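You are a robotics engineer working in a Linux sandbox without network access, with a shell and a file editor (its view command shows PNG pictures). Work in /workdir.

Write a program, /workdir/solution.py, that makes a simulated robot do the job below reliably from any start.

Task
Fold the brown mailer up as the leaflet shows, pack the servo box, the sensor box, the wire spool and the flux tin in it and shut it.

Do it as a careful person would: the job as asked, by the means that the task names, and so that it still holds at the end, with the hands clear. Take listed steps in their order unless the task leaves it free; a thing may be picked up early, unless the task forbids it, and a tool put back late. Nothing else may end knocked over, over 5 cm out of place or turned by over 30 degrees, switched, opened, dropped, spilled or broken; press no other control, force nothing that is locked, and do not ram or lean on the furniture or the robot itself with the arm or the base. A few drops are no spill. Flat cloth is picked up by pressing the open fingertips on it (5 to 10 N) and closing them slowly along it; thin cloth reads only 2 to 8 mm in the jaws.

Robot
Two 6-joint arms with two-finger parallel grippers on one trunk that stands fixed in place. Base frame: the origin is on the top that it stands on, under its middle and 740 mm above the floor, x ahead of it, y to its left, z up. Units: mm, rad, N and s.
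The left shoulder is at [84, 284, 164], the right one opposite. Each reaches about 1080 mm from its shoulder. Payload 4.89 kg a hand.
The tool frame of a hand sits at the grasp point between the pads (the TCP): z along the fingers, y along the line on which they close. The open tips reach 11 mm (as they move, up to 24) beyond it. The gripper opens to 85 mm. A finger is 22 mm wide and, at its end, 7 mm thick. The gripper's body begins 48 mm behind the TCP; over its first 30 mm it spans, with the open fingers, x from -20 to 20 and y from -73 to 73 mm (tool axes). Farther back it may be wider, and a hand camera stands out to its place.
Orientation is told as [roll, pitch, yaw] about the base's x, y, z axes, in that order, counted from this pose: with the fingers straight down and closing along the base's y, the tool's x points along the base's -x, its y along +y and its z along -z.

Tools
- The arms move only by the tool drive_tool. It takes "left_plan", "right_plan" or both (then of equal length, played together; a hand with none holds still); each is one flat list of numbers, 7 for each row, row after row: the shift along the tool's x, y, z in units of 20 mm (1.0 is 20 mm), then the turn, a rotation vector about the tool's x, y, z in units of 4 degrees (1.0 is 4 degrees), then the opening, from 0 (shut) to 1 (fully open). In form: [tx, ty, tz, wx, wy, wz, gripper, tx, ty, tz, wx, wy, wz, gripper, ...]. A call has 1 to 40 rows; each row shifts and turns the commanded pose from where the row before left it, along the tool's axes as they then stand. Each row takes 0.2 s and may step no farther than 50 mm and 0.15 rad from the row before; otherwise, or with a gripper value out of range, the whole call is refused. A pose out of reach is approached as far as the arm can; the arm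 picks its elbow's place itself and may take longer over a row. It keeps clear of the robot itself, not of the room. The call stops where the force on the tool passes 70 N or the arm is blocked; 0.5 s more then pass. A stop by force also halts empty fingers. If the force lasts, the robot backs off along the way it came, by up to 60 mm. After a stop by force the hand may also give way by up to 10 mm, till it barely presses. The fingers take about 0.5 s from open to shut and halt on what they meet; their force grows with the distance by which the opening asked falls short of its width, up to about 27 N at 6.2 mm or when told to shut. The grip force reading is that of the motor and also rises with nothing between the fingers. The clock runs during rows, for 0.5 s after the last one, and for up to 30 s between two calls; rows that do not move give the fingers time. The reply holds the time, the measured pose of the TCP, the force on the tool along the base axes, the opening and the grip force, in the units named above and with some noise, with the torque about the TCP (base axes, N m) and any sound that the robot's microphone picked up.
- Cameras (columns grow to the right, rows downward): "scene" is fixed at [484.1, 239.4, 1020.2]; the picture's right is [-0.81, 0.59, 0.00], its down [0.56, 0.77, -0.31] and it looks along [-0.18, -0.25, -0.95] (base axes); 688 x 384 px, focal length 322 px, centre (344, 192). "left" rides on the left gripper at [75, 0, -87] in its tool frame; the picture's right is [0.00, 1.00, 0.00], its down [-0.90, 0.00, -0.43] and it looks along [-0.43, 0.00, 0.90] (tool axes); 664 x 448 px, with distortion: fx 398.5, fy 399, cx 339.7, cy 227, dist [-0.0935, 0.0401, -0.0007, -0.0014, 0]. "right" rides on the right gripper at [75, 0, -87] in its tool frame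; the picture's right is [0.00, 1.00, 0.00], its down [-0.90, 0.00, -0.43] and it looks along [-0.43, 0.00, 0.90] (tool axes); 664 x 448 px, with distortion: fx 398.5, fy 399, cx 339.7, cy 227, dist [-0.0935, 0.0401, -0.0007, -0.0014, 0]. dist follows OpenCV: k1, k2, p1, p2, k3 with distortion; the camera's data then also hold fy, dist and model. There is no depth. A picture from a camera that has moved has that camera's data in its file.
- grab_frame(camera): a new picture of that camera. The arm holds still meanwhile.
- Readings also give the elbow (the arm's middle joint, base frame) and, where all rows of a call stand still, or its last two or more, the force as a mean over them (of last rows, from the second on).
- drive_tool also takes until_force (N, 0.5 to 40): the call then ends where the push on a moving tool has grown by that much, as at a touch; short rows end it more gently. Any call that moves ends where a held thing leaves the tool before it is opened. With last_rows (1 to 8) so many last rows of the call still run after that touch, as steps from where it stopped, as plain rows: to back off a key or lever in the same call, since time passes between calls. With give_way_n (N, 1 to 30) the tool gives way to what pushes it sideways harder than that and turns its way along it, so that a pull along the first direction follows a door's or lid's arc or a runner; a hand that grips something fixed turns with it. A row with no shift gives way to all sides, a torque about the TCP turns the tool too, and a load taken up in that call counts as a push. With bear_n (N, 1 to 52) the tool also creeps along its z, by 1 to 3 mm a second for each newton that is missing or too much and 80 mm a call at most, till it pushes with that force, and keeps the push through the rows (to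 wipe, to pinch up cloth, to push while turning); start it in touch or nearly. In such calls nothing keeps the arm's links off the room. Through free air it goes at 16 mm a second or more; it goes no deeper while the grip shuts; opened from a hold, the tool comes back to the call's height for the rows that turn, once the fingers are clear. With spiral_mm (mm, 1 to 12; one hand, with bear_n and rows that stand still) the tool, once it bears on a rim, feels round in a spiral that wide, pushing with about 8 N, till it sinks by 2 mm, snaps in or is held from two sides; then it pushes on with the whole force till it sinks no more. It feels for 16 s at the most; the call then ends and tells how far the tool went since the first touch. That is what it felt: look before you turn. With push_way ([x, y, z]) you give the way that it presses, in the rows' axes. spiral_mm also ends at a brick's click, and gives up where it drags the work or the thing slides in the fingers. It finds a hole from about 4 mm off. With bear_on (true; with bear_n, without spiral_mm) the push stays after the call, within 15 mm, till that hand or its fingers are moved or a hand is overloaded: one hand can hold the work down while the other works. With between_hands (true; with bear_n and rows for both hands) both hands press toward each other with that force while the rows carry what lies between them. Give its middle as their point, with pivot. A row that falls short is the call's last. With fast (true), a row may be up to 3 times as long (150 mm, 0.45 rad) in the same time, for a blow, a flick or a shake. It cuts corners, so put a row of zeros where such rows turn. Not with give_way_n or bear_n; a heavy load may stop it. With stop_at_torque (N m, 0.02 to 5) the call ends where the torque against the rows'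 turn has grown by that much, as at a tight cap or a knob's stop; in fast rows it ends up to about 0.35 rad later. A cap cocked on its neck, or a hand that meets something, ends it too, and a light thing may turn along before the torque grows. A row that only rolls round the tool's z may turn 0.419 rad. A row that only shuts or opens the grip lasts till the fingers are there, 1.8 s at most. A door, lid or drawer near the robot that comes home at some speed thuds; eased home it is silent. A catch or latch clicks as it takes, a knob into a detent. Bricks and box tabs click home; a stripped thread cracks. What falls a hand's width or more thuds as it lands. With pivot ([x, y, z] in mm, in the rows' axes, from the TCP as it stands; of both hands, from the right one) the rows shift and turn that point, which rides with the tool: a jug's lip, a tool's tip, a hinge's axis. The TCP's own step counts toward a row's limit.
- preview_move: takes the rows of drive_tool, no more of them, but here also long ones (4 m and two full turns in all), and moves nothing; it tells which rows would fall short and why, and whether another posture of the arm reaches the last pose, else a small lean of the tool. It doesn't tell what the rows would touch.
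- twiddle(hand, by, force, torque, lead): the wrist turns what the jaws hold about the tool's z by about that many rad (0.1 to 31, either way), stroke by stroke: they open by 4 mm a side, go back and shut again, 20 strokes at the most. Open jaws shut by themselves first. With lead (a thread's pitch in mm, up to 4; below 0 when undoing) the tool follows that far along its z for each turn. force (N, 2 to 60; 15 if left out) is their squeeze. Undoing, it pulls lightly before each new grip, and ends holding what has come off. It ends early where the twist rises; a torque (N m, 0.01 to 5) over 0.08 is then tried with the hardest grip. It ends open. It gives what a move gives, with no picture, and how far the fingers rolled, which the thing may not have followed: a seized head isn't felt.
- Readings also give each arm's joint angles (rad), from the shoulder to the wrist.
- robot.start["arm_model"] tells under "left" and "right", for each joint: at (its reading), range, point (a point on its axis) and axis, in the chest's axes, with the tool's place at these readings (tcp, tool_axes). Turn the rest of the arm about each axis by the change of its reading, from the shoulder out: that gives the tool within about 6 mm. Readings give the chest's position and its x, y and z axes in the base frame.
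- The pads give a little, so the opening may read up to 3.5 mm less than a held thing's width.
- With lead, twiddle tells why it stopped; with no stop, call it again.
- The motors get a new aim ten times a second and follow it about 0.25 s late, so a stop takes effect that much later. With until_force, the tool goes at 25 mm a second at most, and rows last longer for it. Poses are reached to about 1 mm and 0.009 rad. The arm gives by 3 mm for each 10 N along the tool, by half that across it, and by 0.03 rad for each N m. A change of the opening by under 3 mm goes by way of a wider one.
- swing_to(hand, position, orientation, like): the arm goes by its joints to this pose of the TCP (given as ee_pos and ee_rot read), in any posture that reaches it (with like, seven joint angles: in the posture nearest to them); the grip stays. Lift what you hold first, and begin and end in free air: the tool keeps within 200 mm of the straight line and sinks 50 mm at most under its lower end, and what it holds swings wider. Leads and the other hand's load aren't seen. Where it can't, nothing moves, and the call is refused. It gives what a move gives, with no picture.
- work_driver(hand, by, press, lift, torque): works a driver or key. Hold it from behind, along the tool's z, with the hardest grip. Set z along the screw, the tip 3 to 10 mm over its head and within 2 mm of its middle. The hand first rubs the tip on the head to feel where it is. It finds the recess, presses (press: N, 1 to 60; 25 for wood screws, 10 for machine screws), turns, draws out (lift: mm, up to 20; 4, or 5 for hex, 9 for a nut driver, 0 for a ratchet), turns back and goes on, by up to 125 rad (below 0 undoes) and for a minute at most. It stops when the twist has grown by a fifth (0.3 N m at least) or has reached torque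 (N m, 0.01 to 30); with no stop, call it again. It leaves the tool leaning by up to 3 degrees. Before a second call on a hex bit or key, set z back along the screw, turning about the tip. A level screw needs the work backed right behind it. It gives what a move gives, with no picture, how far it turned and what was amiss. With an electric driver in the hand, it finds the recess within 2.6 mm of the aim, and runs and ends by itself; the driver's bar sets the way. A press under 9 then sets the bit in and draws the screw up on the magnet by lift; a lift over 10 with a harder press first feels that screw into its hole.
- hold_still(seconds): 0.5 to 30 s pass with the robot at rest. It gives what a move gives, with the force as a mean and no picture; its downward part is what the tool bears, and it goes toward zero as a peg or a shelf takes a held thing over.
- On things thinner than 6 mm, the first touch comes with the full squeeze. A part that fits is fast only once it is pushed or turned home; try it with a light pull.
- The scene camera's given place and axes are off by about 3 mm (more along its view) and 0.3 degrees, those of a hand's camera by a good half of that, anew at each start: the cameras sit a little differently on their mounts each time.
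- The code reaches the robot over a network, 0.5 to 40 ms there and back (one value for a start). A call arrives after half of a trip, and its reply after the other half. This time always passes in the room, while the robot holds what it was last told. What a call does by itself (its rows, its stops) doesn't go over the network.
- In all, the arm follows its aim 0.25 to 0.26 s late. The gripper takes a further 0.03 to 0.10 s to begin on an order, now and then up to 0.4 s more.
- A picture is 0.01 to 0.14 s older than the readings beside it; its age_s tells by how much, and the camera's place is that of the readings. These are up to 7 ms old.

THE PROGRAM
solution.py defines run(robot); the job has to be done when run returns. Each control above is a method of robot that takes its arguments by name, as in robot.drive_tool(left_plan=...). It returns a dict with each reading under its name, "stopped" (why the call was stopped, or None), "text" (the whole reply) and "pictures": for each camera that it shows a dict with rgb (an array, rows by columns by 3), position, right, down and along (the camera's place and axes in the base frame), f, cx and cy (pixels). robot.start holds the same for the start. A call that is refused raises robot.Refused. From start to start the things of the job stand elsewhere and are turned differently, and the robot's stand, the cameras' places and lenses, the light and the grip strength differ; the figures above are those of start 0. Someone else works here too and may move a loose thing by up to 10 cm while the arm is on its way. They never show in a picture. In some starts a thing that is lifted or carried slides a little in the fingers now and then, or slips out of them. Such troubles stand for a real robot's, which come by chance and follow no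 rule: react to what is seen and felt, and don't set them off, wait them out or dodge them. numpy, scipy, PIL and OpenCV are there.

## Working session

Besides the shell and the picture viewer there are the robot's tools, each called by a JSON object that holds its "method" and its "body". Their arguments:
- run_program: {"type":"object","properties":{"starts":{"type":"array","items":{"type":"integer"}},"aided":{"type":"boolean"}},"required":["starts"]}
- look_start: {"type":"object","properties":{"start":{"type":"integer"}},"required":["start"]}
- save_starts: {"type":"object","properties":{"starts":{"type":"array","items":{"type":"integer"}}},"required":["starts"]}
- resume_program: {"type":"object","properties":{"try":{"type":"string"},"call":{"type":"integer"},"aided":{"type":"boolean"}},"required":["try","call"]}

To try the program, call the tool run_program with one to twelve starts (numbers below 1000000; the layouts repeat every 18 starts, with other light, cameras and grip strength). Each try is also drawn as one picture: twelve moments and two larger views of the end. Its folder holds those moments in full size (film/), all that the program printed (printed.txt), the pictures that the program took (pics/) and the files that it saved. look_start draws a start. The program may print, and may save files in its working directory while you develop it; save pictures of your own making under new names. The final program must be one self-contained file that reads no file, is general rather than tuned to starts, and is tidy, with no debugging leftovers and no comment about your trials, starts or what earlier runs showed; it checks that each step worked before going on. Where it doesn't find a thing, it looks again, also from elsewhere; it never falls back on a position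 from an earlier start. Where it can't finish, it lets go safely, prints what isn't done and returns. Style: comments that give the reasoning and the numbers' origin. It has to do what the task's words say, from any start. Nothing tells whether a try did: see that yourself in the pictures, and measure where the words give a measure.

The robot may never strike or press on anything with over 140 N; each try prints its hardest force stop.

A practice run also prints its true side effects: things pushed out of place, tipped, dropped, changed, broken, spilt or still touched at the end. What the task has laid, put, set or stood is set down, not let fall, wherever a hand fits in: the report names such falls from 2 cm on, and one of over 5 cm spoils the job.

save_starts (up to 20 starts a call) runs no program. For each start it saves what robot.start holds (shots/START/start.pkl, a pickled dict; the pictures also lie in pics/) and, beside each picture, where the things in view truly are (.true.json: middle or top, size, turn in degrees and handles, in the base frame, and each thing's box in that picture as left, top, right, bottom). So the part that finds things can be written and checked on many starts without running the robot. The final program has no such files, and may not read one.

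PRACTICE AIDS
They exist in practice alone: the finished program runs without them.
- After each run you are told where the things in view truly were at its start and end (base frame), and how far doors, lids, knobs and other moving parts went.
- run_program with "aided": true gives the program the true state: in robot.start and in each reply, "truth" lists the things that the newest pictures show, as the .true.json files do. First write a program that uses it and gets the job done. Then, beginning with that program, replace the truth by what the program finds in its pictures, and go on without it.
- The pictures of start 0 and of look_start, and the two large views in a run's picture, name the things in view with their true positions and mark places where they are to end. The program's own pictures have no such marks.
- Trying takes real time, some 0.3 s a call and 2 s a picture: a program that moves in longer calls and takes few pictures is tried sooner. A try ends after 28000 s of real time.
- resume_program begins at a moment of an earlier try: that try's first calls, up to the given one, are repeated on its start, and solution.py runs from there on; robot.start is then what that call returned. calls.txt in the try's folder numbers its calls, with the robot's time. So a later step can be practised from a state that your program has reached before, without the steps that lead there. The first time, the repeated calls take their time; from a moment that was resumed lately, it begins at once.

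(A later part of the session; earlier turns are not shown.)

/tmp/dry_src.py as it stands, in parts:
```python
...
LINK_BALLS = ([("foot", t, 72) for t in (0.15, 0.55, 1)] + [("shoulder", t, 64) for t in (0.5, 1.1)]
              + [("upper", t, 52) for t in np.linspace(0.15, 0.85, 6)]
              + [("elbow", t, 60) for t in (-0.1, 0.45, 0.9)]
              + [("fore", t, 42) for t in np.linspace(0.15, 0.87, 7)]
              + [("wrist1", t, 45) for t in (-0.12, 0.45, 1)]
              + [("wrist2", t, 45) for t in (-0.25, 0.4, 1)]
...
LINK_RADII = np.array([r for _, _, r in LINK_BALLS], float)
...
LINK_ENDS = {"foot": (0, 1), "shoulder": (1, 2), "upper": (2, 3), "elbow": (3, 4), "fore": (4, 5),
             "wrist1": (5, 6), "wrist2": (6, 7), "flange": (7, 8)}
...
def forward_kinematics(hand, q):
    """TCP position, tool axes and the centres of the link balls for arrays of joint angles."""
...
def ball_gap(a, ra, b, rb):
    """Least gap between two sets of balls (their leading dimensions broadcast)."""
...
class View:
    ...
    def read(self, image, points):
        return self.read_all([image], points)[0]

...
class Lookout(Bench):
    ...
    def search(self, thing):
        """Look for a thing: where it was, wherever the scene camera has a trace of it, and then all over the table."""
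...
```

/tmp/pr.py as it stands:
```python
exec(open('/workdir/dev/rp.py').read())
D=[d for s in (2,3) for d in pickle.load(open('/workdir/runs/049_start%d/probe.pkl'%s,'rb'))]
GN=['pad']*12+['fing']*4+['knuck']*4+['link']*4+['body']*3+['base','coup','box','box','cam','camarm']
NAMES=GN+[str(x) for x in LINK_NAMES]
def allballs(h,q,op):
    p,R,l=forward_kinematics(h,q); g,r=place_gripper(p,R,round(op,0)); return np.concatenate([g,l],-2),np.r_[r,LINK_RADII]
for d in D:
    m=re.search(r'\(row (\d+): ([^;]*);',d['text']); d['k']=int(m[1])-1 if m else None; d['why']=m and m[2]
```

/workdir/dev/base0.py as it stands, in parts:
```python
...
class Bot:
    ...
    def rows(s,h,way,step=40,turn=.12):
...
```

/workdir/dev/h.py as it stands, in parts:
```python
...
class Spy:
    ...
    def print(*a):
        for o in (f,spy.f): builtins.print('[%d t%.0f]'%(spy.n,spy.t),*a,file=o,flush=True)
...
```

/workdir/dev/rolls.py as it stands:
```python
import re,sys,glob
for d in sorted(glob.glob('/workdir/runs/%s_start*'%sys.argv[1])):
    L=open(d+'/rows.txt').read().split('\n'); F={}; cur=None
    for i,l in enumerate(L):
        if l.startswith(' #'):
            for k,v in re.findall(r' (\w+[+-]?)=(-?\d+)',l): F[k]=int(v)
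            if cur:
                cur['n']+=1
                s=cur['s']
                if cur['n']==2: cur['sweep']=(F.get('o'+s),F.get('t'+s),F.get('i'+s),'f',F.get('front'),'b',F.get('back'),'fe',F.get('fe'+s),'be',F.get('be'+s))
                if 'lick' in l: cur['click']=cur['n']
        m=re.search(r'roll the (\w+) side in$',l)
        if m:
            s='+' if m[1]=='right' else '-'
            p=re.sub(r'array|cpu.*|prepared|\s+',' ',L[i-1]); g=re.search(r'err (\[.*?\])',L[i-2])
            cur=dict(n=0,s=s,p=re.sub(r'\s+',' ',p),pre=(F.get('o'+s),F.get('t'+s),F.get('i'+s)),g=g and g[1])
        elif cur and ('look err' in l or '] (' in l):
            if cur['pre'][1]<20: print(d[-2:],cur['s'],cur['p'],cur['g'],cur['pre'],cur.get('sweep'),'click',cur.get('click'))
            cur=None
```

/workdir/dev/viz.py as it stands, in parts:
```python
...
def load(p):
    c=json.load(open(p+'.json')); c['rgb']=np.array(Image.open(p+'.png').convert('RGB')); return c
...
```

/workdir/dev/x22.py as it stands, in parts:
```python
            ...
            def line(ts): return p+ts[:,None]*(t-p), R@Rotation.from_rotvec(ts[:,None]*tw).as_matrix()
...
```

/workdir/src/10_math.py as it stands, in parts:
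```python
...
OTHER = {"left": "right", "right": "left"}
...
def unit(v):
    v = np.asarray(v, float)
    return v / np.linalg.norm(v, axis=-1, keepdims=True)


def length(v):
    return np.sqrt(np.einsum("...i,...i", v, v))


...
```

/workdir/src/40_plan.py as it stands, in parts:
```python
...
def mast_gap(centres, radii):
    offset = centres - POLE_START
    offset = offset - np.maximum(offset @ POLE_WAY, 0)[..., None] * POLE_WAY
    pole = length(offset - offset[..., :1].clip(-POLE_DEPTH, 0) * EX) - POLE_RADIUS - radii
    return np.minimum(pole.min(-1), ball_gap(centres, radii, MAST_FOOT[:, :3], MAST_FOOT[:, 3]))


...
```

```bash
cd /workdir; cat > /tmp/g.py <<'E'
exec(open('/tmp/pr.py').read())
big=np.isin(NAMES,('upper','elbow','fore','shoulder','wrist1','foot')); rows=[]; ok=collections.defaultdict(list)
for d in D:
    k=d['k'] if d['k'] is not None else 40
    A,ra=allballs(d['hand'],d['q'],d['op']); B,rb=allballs(OTHER[d['hand']],d['oq'],d['oo'])
    G=length(A[:,:,None]-B)-ra[:,None]-rb
    if k>0:
        g=G[:k].min(0)
        for b in np.flatnonzero(big): ok[b].append(min(g[b].min(),g[:,b].min()))
    if k<40 and G[k].min()>1:
        seen=[];out=[]
        for i,j in zip(*np.unravel_index(np.argsort(G[k],axis=None)[:400],G[k].shape)):
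            if (NAMES[i],NAMES[j]) not in seen and len(seen)<3 or (big[i] or big[j]) and len(out)<4 and (NAMES[i],NAMES[j]) not in seen: seen.append((NAMES[i],NAMES[j])); out.append('%s%d-%s%d %.0f'%(NAMES[i],i,NAMES[j],j,G[k,i,j]))
        rows.append((G[k].min(),k,out))
for r in sorted(rows,key=lambda r:-r[0])[:42]: print(r[1],*r[2],sep=' | ')
for b,v in ok.items(): print(NAMES[b],b,np.sort(v)[:4],end='; ')
E
python3 /tmp/g.py
```

```text
20 | pad3-shoulder37 24 | pad2-upper38 32 | fing12-upper39 50 | fing13-shoulder37 55
21 | wrist259-elbow44 24 | flange60-elbow44 27 | coup28-elbow44 46 | flange61-upper43 52
25 | cam31-flange61 23 | cam31-coup28 24 | knuck19-wrist154 24 | fing15-wrist154 49
22 | wrist154-cam31 23 | wrist259-cam31 42 | flange60-wrist257 42 | wrist154-camarm32 51
27 | wrist156-wrist154 18 | wrist257-wrist155 19 | wrist257-wrist259 23 | fore51-flange60 46
24 | flange60-elbow44 18 | wrist259-elbow44 24 | wrist259-upper43 35 | flange60-upper43 36
21 | pad3-shoulder37 17 | pad3-upper38 32 | cam31-upper40 36 | fing13-shoulder37 48
20 | flange60-elbow44 17 | wrist259-elbow44 18 | wrist259-upper43 58 | coup28-elbow44 59
21 | wrist257-wrist154 17 | wrist156-wrist154 18 | wrist257-flange61 29 | fore51-flange60 39
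21 | wrist154-cam31 16 | wrist154-camarm32 49 | flange60-wrist257 53 | fore53-cam31 62
27 | cam31-coup28 16 | cam31-flange61 19 | knuck19-wrist154 22 | fing15-wrist154 37
33 | pad0-shoulder37 15 | fing12-shoulder37 26 | coup28-pad3 29 | knuck16-shoulder37 39
23 | knuck19-wrist154 15 | base27-wrist154 19 | coup28-wrist154 21 | wrist156-fore52 27
20 | wrist154-cam31 14 | wrist154-camarm32 48 | flange60-wrist257 60 | fore53-cam31 62
33 | wrist156-wrist154 13 | wrist257-wrist154 14 | wrist257-flange61 35 | wrist156-cam31 52
30 | wrist154-knuck18 13 | wrist154-base27 15 | wrist154-cam31 16 | wrist154-camarm32 20
20 | knuck16-cam31 12 | fing14-cam31 13 | cam31-wrist154 16 | camarm32-wrist154 47
24 | pad1-box30 12 | coup28-wrist154 20 | flange61-wrist154 21 | box30-wrist154 22
26 | cam31-upper39 12 | fing12-shoulder37 32 | cam31-shoulder37 34 | pad10-shoulder37 36
33 | cam31-wrist154 12 | camarm32-wrist154 44 | cam31-fore53 56 | knuck19-wrist154 58
33 | pad3-coup28 11 | pad7-flange61 12 | fing13-flange61 17 | fing12-wrist154 18
26 | wrist154-knuck19 11 | wrist154-base27 31 | wrist154-body25 34 | wrist154-fing15 40
34 | cam31-wrist154 11 | knuck16-wrist154 21 | fing14-wrist154 23 | link22-wrist154 24
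35 | wrist154-wrist257 11 | wrist154-wrist156 19 | fing14-knuck16 34 | flange60-fore51 42
29 | knuck19-wrist154 11 | base27-wrist154 20 | box30-wrist154 23 | body25-wrist154 25
28 | cam31-wrist154 10 | knuck19-wrist154 15 | fing15-wrist154 25 | body25-wrist154 26
34 | pad5-shoulder37 10 | fing13-shoulder37 13 | link21-shoulder37 23 | knuck17-shoulder37 26
30 | wrist154-wrist257 9 | wrist154-wrist156 11 | cam31-cam31 26 | flange61-fore50 30
20 | wrist154-wrist257 9 | wrist154-wrist156 15 | flange60-fore50 39 | wrist259-fore50 46
35 | cam31-wrist154 9 | knuck18-base27 20 | fing14-knuck19 21 | cam31-fore53 33
30 | fing15-wrist154 9 | link21-wrist154 12 | knuck17-wrist154 12 | pad9-wrist154 18
33 | camarm32-fing15 8 | camarm32-knuck17 9 | wrist154-wrist258 10 | wrist154-flange61 19
27 | pad6-shoulder37 8 | fing12-shoulder37 16 | knuck16-shoulder37 33 | fing14-upper38 37
31 | pad3-cam31 7 | box30-wrist154 17 | knuck19-wrist155 21 | base27-wrist154 28
35 | wrist257-wrist154 7 | wrist156-wrist154 9 | wrist257-box29 30 | wrist156-box29 44
30 | cam31-shoulder37 6 | flange60-upper40 25 | wrist259-upper40 27 | camarm32-shoulder37 37
29 | knuck18-shoulder37 6 | body24-shoulder37 27 | fing14-shoulder37 30 | cam31-shoulder37 34
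31 | pad5-shoulder37 3 | fing13-shoulder37 11 | knuck17-shoulder37 25 | link21-shoulder37 28
28 | wrist259-fing14 3 | flange61-fing14 4 | wrist259-knuck16 4 | wrist156-knuck18 39
31 | knuck17-wrist154 3 | fing15-wrist154 7 | link21-wrist154 19 | body25-wrist154 23
28 | wrist154-cam31 3 | flange61-pad2 15 | coup28-pad2 24 | wrist154-camarm32 24
27 | wrist257-wrist154 3 | wrist156-wrist154 14 | wrist257-fore53 56 | wrist156-fore53 64
foot 33 [149.4 150.4 153.4 154. ]; foot 34 [118.  121.8 125.2 130.4]; foot 35 [ 84.8  96.6 105.9 109.4]; shoulder 36 [47.8 59.2 63.1 66.4]; shoulder 37 [ 6.2  7.8  8.8 10.4]; upper 38 [17.8 32.1 33.1 34.7]; upper 39 [-0.1 14.  35.  35.3]; upper 40 [ 7.7 27.2 29.9 37.6]; upper 41 [38.4 42.6 43.8 56.2]; upper 42 [28.3 56.3 58.1 60.1]; upper 43 [34.6 37.5 54.2 57.4]; elbow 44 [19.8 19.9 26.6 32.5]; elbow 45 [51.5 57.8 76.  88.6]; elbow 46 [ 65.7  93.9 112.5 113.2]; fore 47 [36.9 79.9 88.6 96.2]; fore 48 [ 2.8 38.9 52.7 63.9]; fore 49 [-15.    4.   18.6  29.7]; fore 50 [-15.1  -8.9  -4.1   2.8]; fore 51 [-19.7  -6.2  -5.9  -5.1]; fore 52 [-13.5 -11.1   3.1   3.3]; fore 53 [ 4.1 13.9 16.4 16.5]; wrist1 54 [-21.9 -20.2 -19.9 -19.6]; wrist1 55 [-19.   -9.   -6.   -2.2]; wrist1 56 [-22.9 -20.8 -20.4 -19.6]; 
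```

```bash
cd /workdir; cat > /tmp/g.py <<'E'
exec(open('/tmp/pr.py').read())
S=pickle.load(open('/workdir/runs/046_start37/probe.pkl','rb'))
for d in S:
    m=re.search(r'\(row (\d+): ([^;]*);',d['text']); d['k']=int(m[1])-1 if m else None; d['why']=m and m[2]
print(collections.Counter(d['why'] for d in S))
def setup(balls):
    global LINK_WEIGHTS,LINK_RADII,NAMES
    LINK_WEIGHTS=np.array([(1-t)*np.eye(9)[LINK_ENDS[n][0]]+t*np.eye(9)[LINK_ENDS[n][1]] for n,t,_ in balls]); LINK_RADII=np.array([r for _,_,r in balls],float); NAMES=np.array(GN+[n for n,_,_ in balls])
def evalu(balls,show=False):
    setup(balls); f=[];o=[]; fs=collections.defaultdict(list); os_=collections.defaultdict(list)
    for d in D:
        k=d['k'] if d['k'] is not None else 40
        A,ra=allballs(d['hand'],d['q'][[max(k-1,0),min(k,39)]],d['op']); g=ball_gap(A,ra,*allballs(OTHER[d['hand']],d['oq'],d['oo']))
        if k: o.append(g[0])
        if k<40: f.append(g[1])
    fs['arms'],os_['arms']=f,o
    far=np.isin(NAMES,GN+['wrist1','wrist2','flange']); low=np.isin(NAMES,('foot','shoulder','upper'))
    for d in S:
        k=d['k'] if d['k'] is not None else 40
        A,ra=allballs(d['hand'],d['q'][[max(k-1,0),min(k,39)]],d['op']); mv=NAMES!='foot'
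        gm=mast_gap(A[:,mv],ra[mv]); gs=ball_gap(A[:,far],ra[far],A[:,low],ra[low]); go=ball_gap(A,ra,*d['other'])
        if k: os_['mast'].append(gm[0]); os_['self'].append(gs[0])
        if k<40:
            key='mast' if 'body' in d['why'] else 'other' if 'other' in d['why'] else 'self'
            fs[key].append({'mast':gm,'self':gs,'other':go}[key][1])
            if show and key=='self' and gs[1]>2:
                G=length(A[1,far][:,None]-A[1,low])-ra[far][:,None]-ra[low]; i,j=np.unravel_index(G.argmin(),G.shape); print('  ',d['why'],NAMES[far][i],i,NAMES[low][j],j,round(gs[1]))
    for k in fs: print('  ',k,len(fs[k]),'fail gaps',np.percentile(fs[k],[5,50,90,97,100]),'ok least',np.percentile(os_[k] or [0],[0,3,10]))
def variant(w,e,s):
    B=list(LINK_BALLS); B[21]=('wrist1',*w); B[11]=('elbow',*e); B[4]=('shoulder',*s); return B
evalu(LINK_BALLS)
for w,e,s in (((-0.25,52),(-0.2,70),(1.2,72)),((-0.2,58),(-0.15,76),(1.15,78)),((-0.33,50),(-0.3,66),(1.3,68))):
    print(w,e,s); evalu(variant(w,e,s),w[0]==-0.2)
E
python3 /tmp/g.py
```

```text
Counter({"the arm would meet the robot's body": 194, None: 70})
   arms 355 fail gaps [-16.7  -9.6   5.9  15.4  24.4] ok least [-25.1 -21.5 -19.6]
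   mast 194 fail gaps [-19.7   3.3 189.9 197.2 205.9] ok least [-42.9 -31.4 -17.8]
(-0.25, 52) (-0.2, 70) (1.2, 72)
   arms 355 fail gaps [-16.9 -10.   -0.8   8.6  23.2] ok least [-37.1 -21.7 -19.7]
   mast 194 fail gaps [-22.7  -0.1 173.3 186.  201. ] ok least [-55.5 -37.6 -21.2]
(-0.2, 58) (-0.15, 76) (1.15, 78)
   arms 355 fail gaps [-17.  -10.1  -2.1   2.7  14.3] ok least [-37.9 -22.2 -19.8]
   mast 194 fail gaps [-24.1  -0.8 173.6 185.5 201. ] ok least [-57.9 -40.8 -22.6]
(-0.33, 50) (-0.3, 66) (1.3, 68)
   arms 355 fail gaps [-17.  -10.1  -1.1  11.2  23.6] ok least [-42.9 -21.7 -19.7]
   mast 194 fail gaps [-23.9   0.4 165.9 180.6 200. ] ok least [-59.1 -38.4 -22.1]
```

```bash
cd /workdir; cat > /tmp/g2.py <<'E'
exec(open('/tmp/g.py').read().split('def evalu')[0].replace("print(collections","0 and print(collections"))
def gaps(balls):
    setup(balls); out=[]
    far=np.isin(NAMES,GN+['wrist1','wrist2','flange']); low=np.isin(NAMES,('foot','shoulder','upper')); mv=NAMES!='foot'
    for d in D+S:
        k=d['k'] if d['k'] is not None else 40
        A,ra=allballs(d['hand'],d['q'][[max(k-1,0),min(k,39)]],d['op'])
        if 'oq' in d:
            B,rb=allballs(OTHER[d['hand']],d['oq'],d['oo']); G=length(A[:,:,None]-B)-ra[:,None]-rb; i,j=np.unravel_index(G[1].argmin(),G[1].shape)
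            out.append(('arms',k,G[0].min(),G[1].min(),'%s%d-%s%d'%(NAMES[i],i,NAMES[j],j)))
        else:
            G=length(A[:,far][:,:,None]-A[:,low][:,None])-ra[far][:,None]-ra[low]; i,j=np.unravel_index(G[1].argmin(),G[1].shape)
            M=mast_gap(A[:,mv][:,:,None],ra[mv][:1]*0)-ra[mv]
            if M[1].min()<G[1].min(): out.append(('mast',k,M[0].min(),M[1].min(),'%s%d'%(NAMES[mv][M[1].argmin()],np.flatnonzero(mv)[M[1].argmin()])))
            else: out.append(('self',k,G[0].min(),G[1].min(),'%s%d-%s%d'%(NAMES[far][i],np.flatnonzero(far)[i],NAMES[low][j],np.flatnonzero(low)[j])))
    return out
def variant(w,e,s):
    B=list(LINK_BALLS); B[21]=('wrist1',*w); B[11]=('elbow',*e); B[4]=('shoulder',*s); return B
for v in (((-0.12,45),(-0.1,60),(1.1,64)),((-0.12,64),(-0.1,82),(1.1,84)),((-0.02,72),(-0.03,86),(1.05,88)),((-0.17,61),(-0.1,82),(1.1,84))):
    O=gaps(variant(*v)); print(v)
    for key in ('arms','mast','self'):
        f=sorted([(round(o[3]),o[4]) for o in O if o[0]==key and o[1]<40],reverse=True); g=sorted([(round(o[2]),o[4]) for o in O if o[0]==key and o[1]>0])
        print('  ',key,len(f),'med',f[len(f)//2][0],' '.join('%d:%s'%x for x in f[:9]),'| ok',' '.join('%d:%s'%x for x in g[:3]))
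E
python3 /tmp/g2.py
```

```text
((-0.12, 45), (-0.1, 60), (1.1, 64))
   arms 355 med -10 24:wrist259-elbow44 24:pad3-shoulder37 23:wrist154-cam31 23:cam31-flange61 18:wrist156-wrist154 18:flange60-elbow44 17:wrist257-wrist154 17:pad3-shoulder37 17:flange60-elbow44 | ok -25:cam31-base27 -24:cam31-base27 -24:fing14-base27
   mast 123 med -4 25:wrist155 25:wrist154 24:wrist154 23:wrist155 18:wrist154 18:wrist154 16:wrist154 16:wrist154 15:wrist155 | ok -43:wrist154 -37:knuck19 -37:wrist154
   self 71 med 11 26:knuck16-shoulder36 23:pad4-foot34 23:knuck16-shoulder37 22:knuck18-shoulder37 22:knuck16-shoulder37 22:knuck16-shoulder36 22:cam31-shoulder36 21:fing13-shoulder37 20:knuck18-shoulder36 | ok -33:cam31-shoulder37 -33:cam31-shoulder37 -32:fing15-shoulder37
((-0.12, 64), (-0.1, 82), (1.1, 84))
   arms 355 med -10 12:cam31-upper39 5:knuck19-wrist154 4:wrist154-cam31 4:pad3-shoulder37 3:wrist259-fing14 3:knuck19-wrist154 2:wrist259-elbow44 2:box29-flange60 1:wrist154-flange61 | ok -41:wrist258-wrist154 -39:wrist154-wrist257 -39:wrist154-wrist257
   mast 123 med -7 12:wrist154 12:flange60 11:flange60 8:wrist154 8:wrist154 7:wrist154 6:wrist154 5:wrist154 5:cam31 | ok -62:wrist154 -56:wrist154 -53:wrist154
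   self 71 med -6 16:box29-shoulder37 9:knuck18-shoulder37 9:fing12-shoulder37 8:knuck18-shoulder36 8:knuck16-shoulder37 8:knuck16-shoulder36 8:fing14-shoulder37 8:fing12-shoulder37 8:fing12-shoulder37 | ok -53:cam31-shoulder37 -53:cam31-shoulder37 -52:fing15-shoulder37
((-0.02, 72), (-0.03, 86), (1.05, 88))
   arms 355 med -11 12:cam31-upper39 7:wrist259-elbow44 6:pad3-shoulder37 3:wrist259-fing14 2:box29-flange60 1:flange60-flange60 0:wrist258-wrist257 0:knuck18-flange61 0:flange61-knuck16 | ok -48:knuck19-wrist154 -47:wrist154-wrist257 -47:wrist257-wrist154
   mast 123 med -9 2:knuck19 2:flange60 2:flange60 0:pad0 0:box30 -1:wrist154 -1:pad1 -1:flange60 -1:box29 | ok -76:wrist154 -54:wrist154 -53:wrist154
   self 71 med -11 9:box29-shoulder37 8:knuck16-shoulder36 4:knuck18-shoulder36 3:knuck16-shoulder37 2:fing14-shoulder37 2:fing12-shoulder37 1:knuck18-shoulder37 1:knuck16-shoulder37 1:knuck16-shoulder37 | ok -59:pad11-shoulder37 -59:pad4-shoulder37 -55:fing15-shoulder37
((-0.17, 61), (-0.1, 82), (1.1, 84))
   arms 355 med -10 12:cam31-upper39 10:knuck19-wrist154 9:wrist154-cam31 8:knuck19-wrist154 4:pad3-shoulder37 3:wrist259-fing14 3:wrist156-wrist154 2:wrist259-elbow44 2:wrist257-wrist154 | ok -40:wrist258-wrist154 -39:wrist154-wrist257 -39:wrist154-wrist257
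   mast 123 med -7 14:wrist154 13:wrist154 13:wrist154 12:flange60 12:flange60 11:wrist154 11:wrist154 11:flange60 5:cam31 | ok -58:wrist154 -54:wrist154 -54:wrist154
   self 71 med -6 16:box29-shoulder37 9:knuck18-shoulder37 9:fing12-shoulder37 8:knuck18-shoulder36 8:knuck16-shoulder37 8:knuck16-shoulder36 8:fing14-shoulder37 8:fing12-shoulder37 8:fing12-shoulder37 | ok -53:cam31-shoulder37 -53:cam31-shoulder37 -52:fing15-shoulder37
```

```bash
cd /workdir; cat > /tmp/g3.py <<'E'
exec(open('/tmp/pr.py').read())
n0=len(GN)
def frame(h,q,b):
    L=forward_kinematics(h,q)[2]; side=unit(L[23]-L[21])
    if b==54: o=L[21]+0.12*127*side; u=unit(L[20]-L[14])
    else: o=L[11]-0.1*131*side; u=unit(L[10]-L[5])
    return o,np.array([side,u,np.cross(side,u)])
ims=[]
for b in (54,44):
  im=[np.full((500,500,3),255,np.uint8) for _ in range(3)]
  for d in D:
    k=d['k'] if d['k'] is not None else 40
    for row,col in [(r,(0,160,0)) for r in range(max(k-12,0),k,3)]+[(k,(0,0,255))]*(k<40):
        A,ra=allballs(d['hand'],d['q'][row],d['op']); B,rb=allballs(OTHER[d['hand']],d['oq'],d['oo'])
        G=length(A[:,None]-B)-ra[:,None]-rb
        for h,q,P,rp,g in ((d['hand'],d['q'][row],B,rb,G[b]),(OTHER[d['hand']],d['oq'],A,ra,G[:,b])):
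            if g.min()>30 or (col[2] and (G.min()<g.min()-12 and G.min()<0)): continue
            j=g.argmin(); o,ax=frame(h,q,b); c=(A if P is B else B)[b]; s=P[j]+unit(c-P[j])*(rp[j]-4); x=ax@(s-o)
            for i,(u,v) in enumerate(((x[0],np.hypot(x[1],x[2])),(x[0],x[1]),(x[1],x[2]))): cv2.circle(im[i],(int(250+2*u),int(250-2*v)),3 if col[2] else 1,col,-1)
  for i in im:
    for t in range(-100,101,50): cv2.line(i,(250+2*t,0),(250+2*t,500),(200,200,200)); cv2.line(i,(0,250+2*t),(500,250+2*t),(200,200,200))
  ims.append(np.hstack(im))
cv2.imwrite('/tmp/a.png',np.vstack(ims))
E
python3 /tmp/g3.py
```

```text
(no output)
```

View /tmp/a.png

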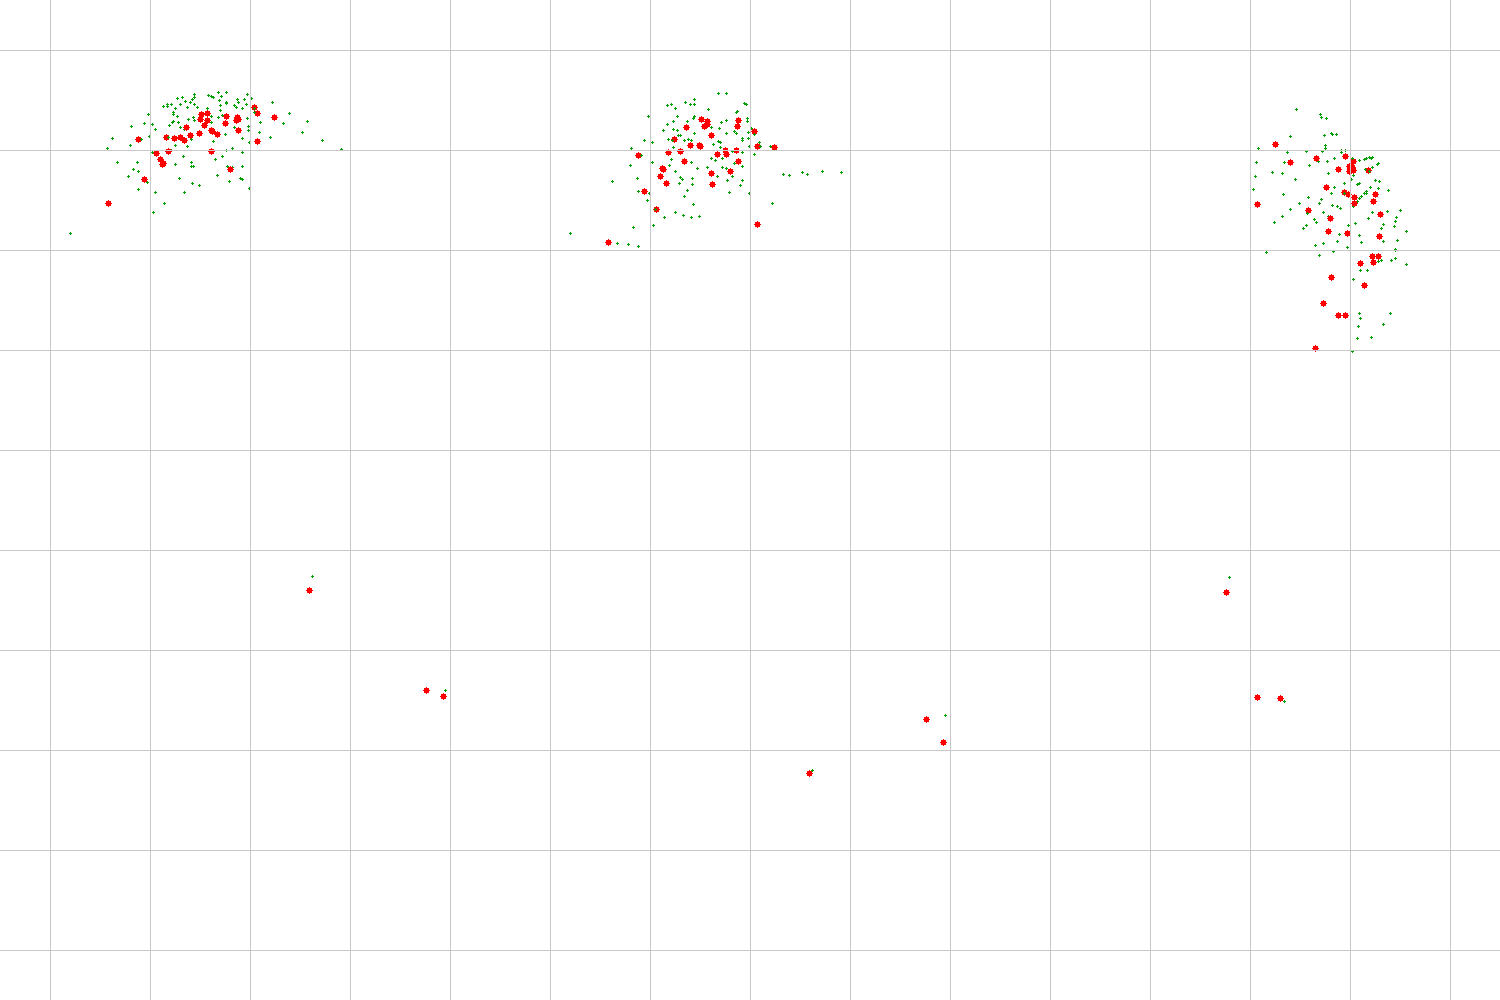

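```bash
cd /workdir; grep -v "judge\|things" runs/048_start46/log.txt | sed -n '/raise the left/,$p' | cut -c1-170 | grep -v glance; python3 dev/rolls.py 048 2>&1 | cut -c1-200 | tail -30
```

```text
[302 t687] raise the left side
[312 t712]     look err [0.5 0.1 0.2] o-=48(+1) 
[312 t712]   slide right clamp [-152.5 -175.1  -18.8] [ 211.5 -119.1  146.2] 16
[331 t754] (the mailer does not look as it did)
[334 t756]     look err [ 1.  -0.3 -0.2]  
[334 t756]   slide right clamp [ 223.2 -125.4  159.8] [-252.8  -13.4  444.8] 18
[358 t810]   prepared right [-205.1  -13.8   86.4] [ 34.2  16.3 -92.5] hold (array([90. , 25.4, 45.6]), array([  0. ,  47.4, -88. ])) cpu 87 real 2018 mem 247
[358 t810] roll the left side in
[388 t876]     look err [-1.5 -0.4 -0.4] back=79(+1) o-=42(+0) t-=42(+0) i-=67(+0) 
[402 t895]   prepared right [-106.4    0.    58.5] [ 37.5  -0.  -92.7] hold (array([90. , 25.4, 45.6]), array([  0. ,  47.4, -88. ])) cpu 89 real 2219 mem 247
[402 t895] roll the left side in
[441 t956]     look err [-0.9 -0.6 -0. ] back=79(+1) o-=42(+0) t-=45(+0) i-=63(+0) 
[453 t973]   prepared right [-106.6    0.    58.3] [ 37.5  -0.  -92.7] hold (array([90. , 25.4, 45.6]), array([  0. ,  47.4, -88. ])) cpu 92 real 2404 mem 247
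[453 t973] roll the left side in
[492 t1033]     look err [-0.8  0.3  0.4] back=79(+1) o-=52(+0) t-=38(+0) i-=72(-1) 
[503 t1049]   prepared right [-103.6  -10.    69.1] [ 50.   -0.  -86.6] hold (array([90. , 19.2, 47.5]), array([  0. ,  31.4, -94.9])) cpu 94 real 2595 mem 247
[503 t1049] roll the left side in
[540 t1108]     look err [-1.7  0.4 -0.5] back=79(+1) o-=42(+0) t-=44(+0) i-=65(+0) 
[554 t1127]   prepared right [-106.7    0.    58.2] [ 37.5  -0.  -92.7] hold (array([90. , 19.2, 47.5]), array([  0. ,  31.4, -94.9])) cpu 97 real 2786 mem 247
[554 t1127] roll the left side in
[591 t1192]     look err [-0.9  0.1  0.2] back=79(+1) o-=51(+0) t-=39(+0) i-=72(-1) 
[591 t1192] Not finished: 5 tries to roll the left side in failed.
[591 t1192] Not packed: servo box, sensor box, wire spool, flux tin
[591 t1192] The mailer is not known to be shut.
[591 t1192] END cpu 100 real 2946 9444 2
38 + [262 t618] left [207. -13.8 84.8] [-34.2 16.3 -92.5] hold ( ([-90. , 33.2, 48.1]), ([ 0. , 14.4, -99. ]))  [-1.6 -0.4 -2. ] (47, 1, 1) (90, 99, 49, 'f', 87, 'b', 88, 'fe', 89, 'be', 89) click 11
38 - [322 t747] left [-207.5 0. 84.6] [ 34.2 -0. -94. ] hold ( ([89.8, 20. , 51.8]), ([ 0., 0., -100.]))  [-0.6 -1.6  0. ] (47, 1, 1) (90, 99, 53, 'f', 89, 'b', 88, 'fe', 89, 'be', 89) click 11
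41 - [267 t628] left [-208. -3.8 83.8] [ 34.2 16.3 -92.5] hold ( ([90. , 23.2, 48.4]), ([ 0. , 14.4, -99. ]))  [-0.4 -0.   0.7] (46, 1, 1) (90, 99, 52, 'f', 88, 'b', 87, 'fe', 90, 'be', 89) click 9
41 + [342 t765] left [206.7 -0. 85.4] [-34.2 0. -94. ] hold ( ([-89.8, -20. , 51.8]), ([ 0., 0., -100.]))  [ 0.9 -0.8  0.5] (48, 1, 1) (90, 99, 52, 'f', 89, 'b', 89, 'fe', 89, 'be', 89) click 13
43 - [268 t606] left [-207.8 -3.8 84. ] [ 34.2 16.3 -92.5] hold ( ([90. , 23.2, 48.4]), ([ 0. , 14.4, -99. ]))  [-0.9  0.3  1.3] (47, 1, 1) (90, 99, 49, 'f', 88, 'b', 87, 'fe', 89, 'be', 89) click 12
43 + [329 t723] right [205.3 -13.8 79.1] [-50. 15. -85.3] hold ( ([-89.8, 0. , 51.8]), ([ 0., 0., -100.]))  [0.5 2.  0.2] (47, 1, 1) (90, 99, 52, 'f', 89, 'b', 88, 'fe', 89, 'be', 89) click 11
44 + [384 t814] right [204.2 -0. 80.6] [-50. 0. -86.6] hold ( ([-90. , 33.2, 48.1]), ([ 0. , 14.4, -99. ]))  [ 0.1 -1.5 -0.5] (48, 1, 1) (90, 99, 52, 'f', 87, 'b', 88, 'fe', 89, 'be', 89) click 12
44 - [434 t921] left [-208.3 -7.2 82. ] [ 34.2 32.1 -88.3] hold ( ([89.8, 20. , 51.8]), ([ 0., 0., -100.]))  [-0.7 -0.2  0.6] (46, 1, 1) (90, 98, 51, 'f', 87, 'b', 88, 'fe', 89, 'be', 89) click 12
46 - [358 t810] right [-205.1 -13.8 86.4] [ 34.2 16.3 -92.5] hold ( ([90. , 25.4, 45.6]), ([ 0. , 47.4, -88. ]))  [-0.2 -1.   0.7] (46, 1, 1) (90, 67, 83, 'f', 87, 'b', 92, 'fe', 89, 'be', 89) click N
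47 - [411 t891] left [-205.2 0. 79.7] [ 50. -0. -86.6] hold ( ([90. , 33.2, 48.1]), ([ 0. , 14.4, -99. ]))  [-0.5 -0.6  0.2] (46, 1, 1) (90, 99, 52, 'f', 86, 'b', 87, 'fe', 89, 'be', 89) click 11
47 + [480 t1034] left [207. -7.2 83.1] [-34.2 32.1 -88.3] hold ( ([-89.8, 13.8, 51. ]), ([ 0. , 25.9, -96.6]))  [-0.  -0.4  0.2] (47, 1, 1) (90, 99, 51, 'f', 89, 'b', 87, 'fe', 89, 'be', 89) click 11
50 - [394 t884] right [-205.8 0. 79.2] [ 50. -0. -86.6] hold ( ([90. , 33.2, 48.1]), ([ 0. , 14.4, -99. ]))  [-0.6 -0.9  0.8] (46, 1, 1) (88, 94, 60, 'f', 89, 'b', 84, 'fe', 89, 'be', 89) click 14
50 + [457 t1011] right [204.6 -0. 80.2] [-50. 0. -86.6] hold ( ([-89.8, -20. , 51.8]), ([ 0., 0., -100.]))  [ 1.8 -0.3 -0.1] (46, 1, 1) (90, 95, 54, 'f', 89, 'b', 84, 'fe', 89, 'be', 89) click 12
51 - [448 t984] right [-207. -7.2 83.1] [ 34.2 32.1 -88.3] hold ( ([90. , 29.2, 47.2]), ([ 0. , 31.4, -94.9]))  [-0.4 -0.6  0.5] (48, 1, 1) (90, 99, 51, 'f', 87, 'b', 87, 'fe', 89, 'be', 89) click 13
51 + [518 t1120] right [207.3 -7.2 82.8] [-34.2 32.1 -88.3] hold ( ([-89.8, -11.9, 48.6]), ([ 0. , 50. , -86.6]))  [-0.6  0.3 -0.2] (47, 1, 1) (90, 99, 51, 'f', 90, 'b', 87, 'fe', 89, 'be', 89) click 
52 - [326 t708] right [-205.1 -6.6 77.5] [ 50. 29.6 -81.4] hold ( ([90. , 19.2, 47.5]), ([ 0. , 31.4, -94.9]))  [ 0.8 -2.5  1.1] (46, 1, 1) (90, 99, 48, 'f', 87, 'b', 88, 'fe', 89, 'be', 89) click 12
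52 + [386 t830] right [205.1 -6.6 77.5] [-50. 29.6 -81.4] hold ( ([-89.8, -20. , 51.8]), ([ 0., 0., -100.]))  [-0.1 -0.6 -0.1] (48, 1, 1) (90, 99, 49, 'f', 89, 'b', 89, 'fe', 89, 'be', 89) click 11
```

```bash
cd /workdir; cat dev/dry.sh; cat dev/dry.py
```

```text
#!/bin/sh
cd /workdir; cat src/*.py > /tmp/dry_src.py
for k in "$@"; do echo $k; done | xargs -P2 -I{} sh -c 'OMP_NUM_THREADS=1 OPENBLAS_NUM_THREADS=1 timeout 400 python3 dev/dry2.py {} > /tmp/dry_{}.txt 2>&1'
for k in "$@"; do echo "== $k: slides $(grep -c slide /tmp/dry_$k.txt) troubles $(grep -c '(the\|(no' /tmp/dry_$k.txt) trees $(grep -c trees /tmp/dry_$k.txt) $(grep -h 'Not fin\|Error' /tmp/dry_$k.txt) $(tail -1 /tmp/dry_$k.txt)"; done
# kinematic dry run: folds jump to the move's last stage
import sys; sys.path[:0]=['/workdir','/workdir/dev']
import solution as S, fake, os
os.chdir('/tmp'); S.open=lambda n,m:sys.stdout if n=='log.txt' else open(n,m)
S.Bench.press=lambda *a,**k:None
fake.Fake.hold_still=lambda s,seconds:s.l
tm=S.truth_mailer; S.truth_mailer=lambda b,cams=():None if b.mailer else tm(b)
do=S.do
def dry(b,moves,kind,*a,**k):
    S.LOG=False; h,m=do(b,moves,kind,*a,**k); f=dict(m.folds[-1])
    if kind=='pick': f={n:(v*.45 if n in m.touches else v) for n,v in f.items()}
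    b.mailer=b.mailer.folded(f); print('  t=%.0f'%b.arms.reply['time'],kind,m.touches)
S.do=dry
import why
pk=S.Bench.park
def park(b,h,*k):
    try: return pk(b,h,*k)
    except S.Trouble:
        p,R=b.arms.aim[h]; print('park fail',h,b.mailer.from_base(p),b.slack_function(h,0)(b.arms.joints(h)),why.why(b.room,h,S.np.array([p,p]),S.np.array([R,R]),0),b.arms.joints(h),'other',S.ball_gap(*b.arms.balls(h),*b.arms.balls(S.OTHER[h])),'card',S.slab_gap(b.mailer.slabs().values(),*b.arms.balls(h)),b.mailer.folds); raise
S.Bench.park=park
S.run(fake.Fake(S,int(sys.argv[1])))
```

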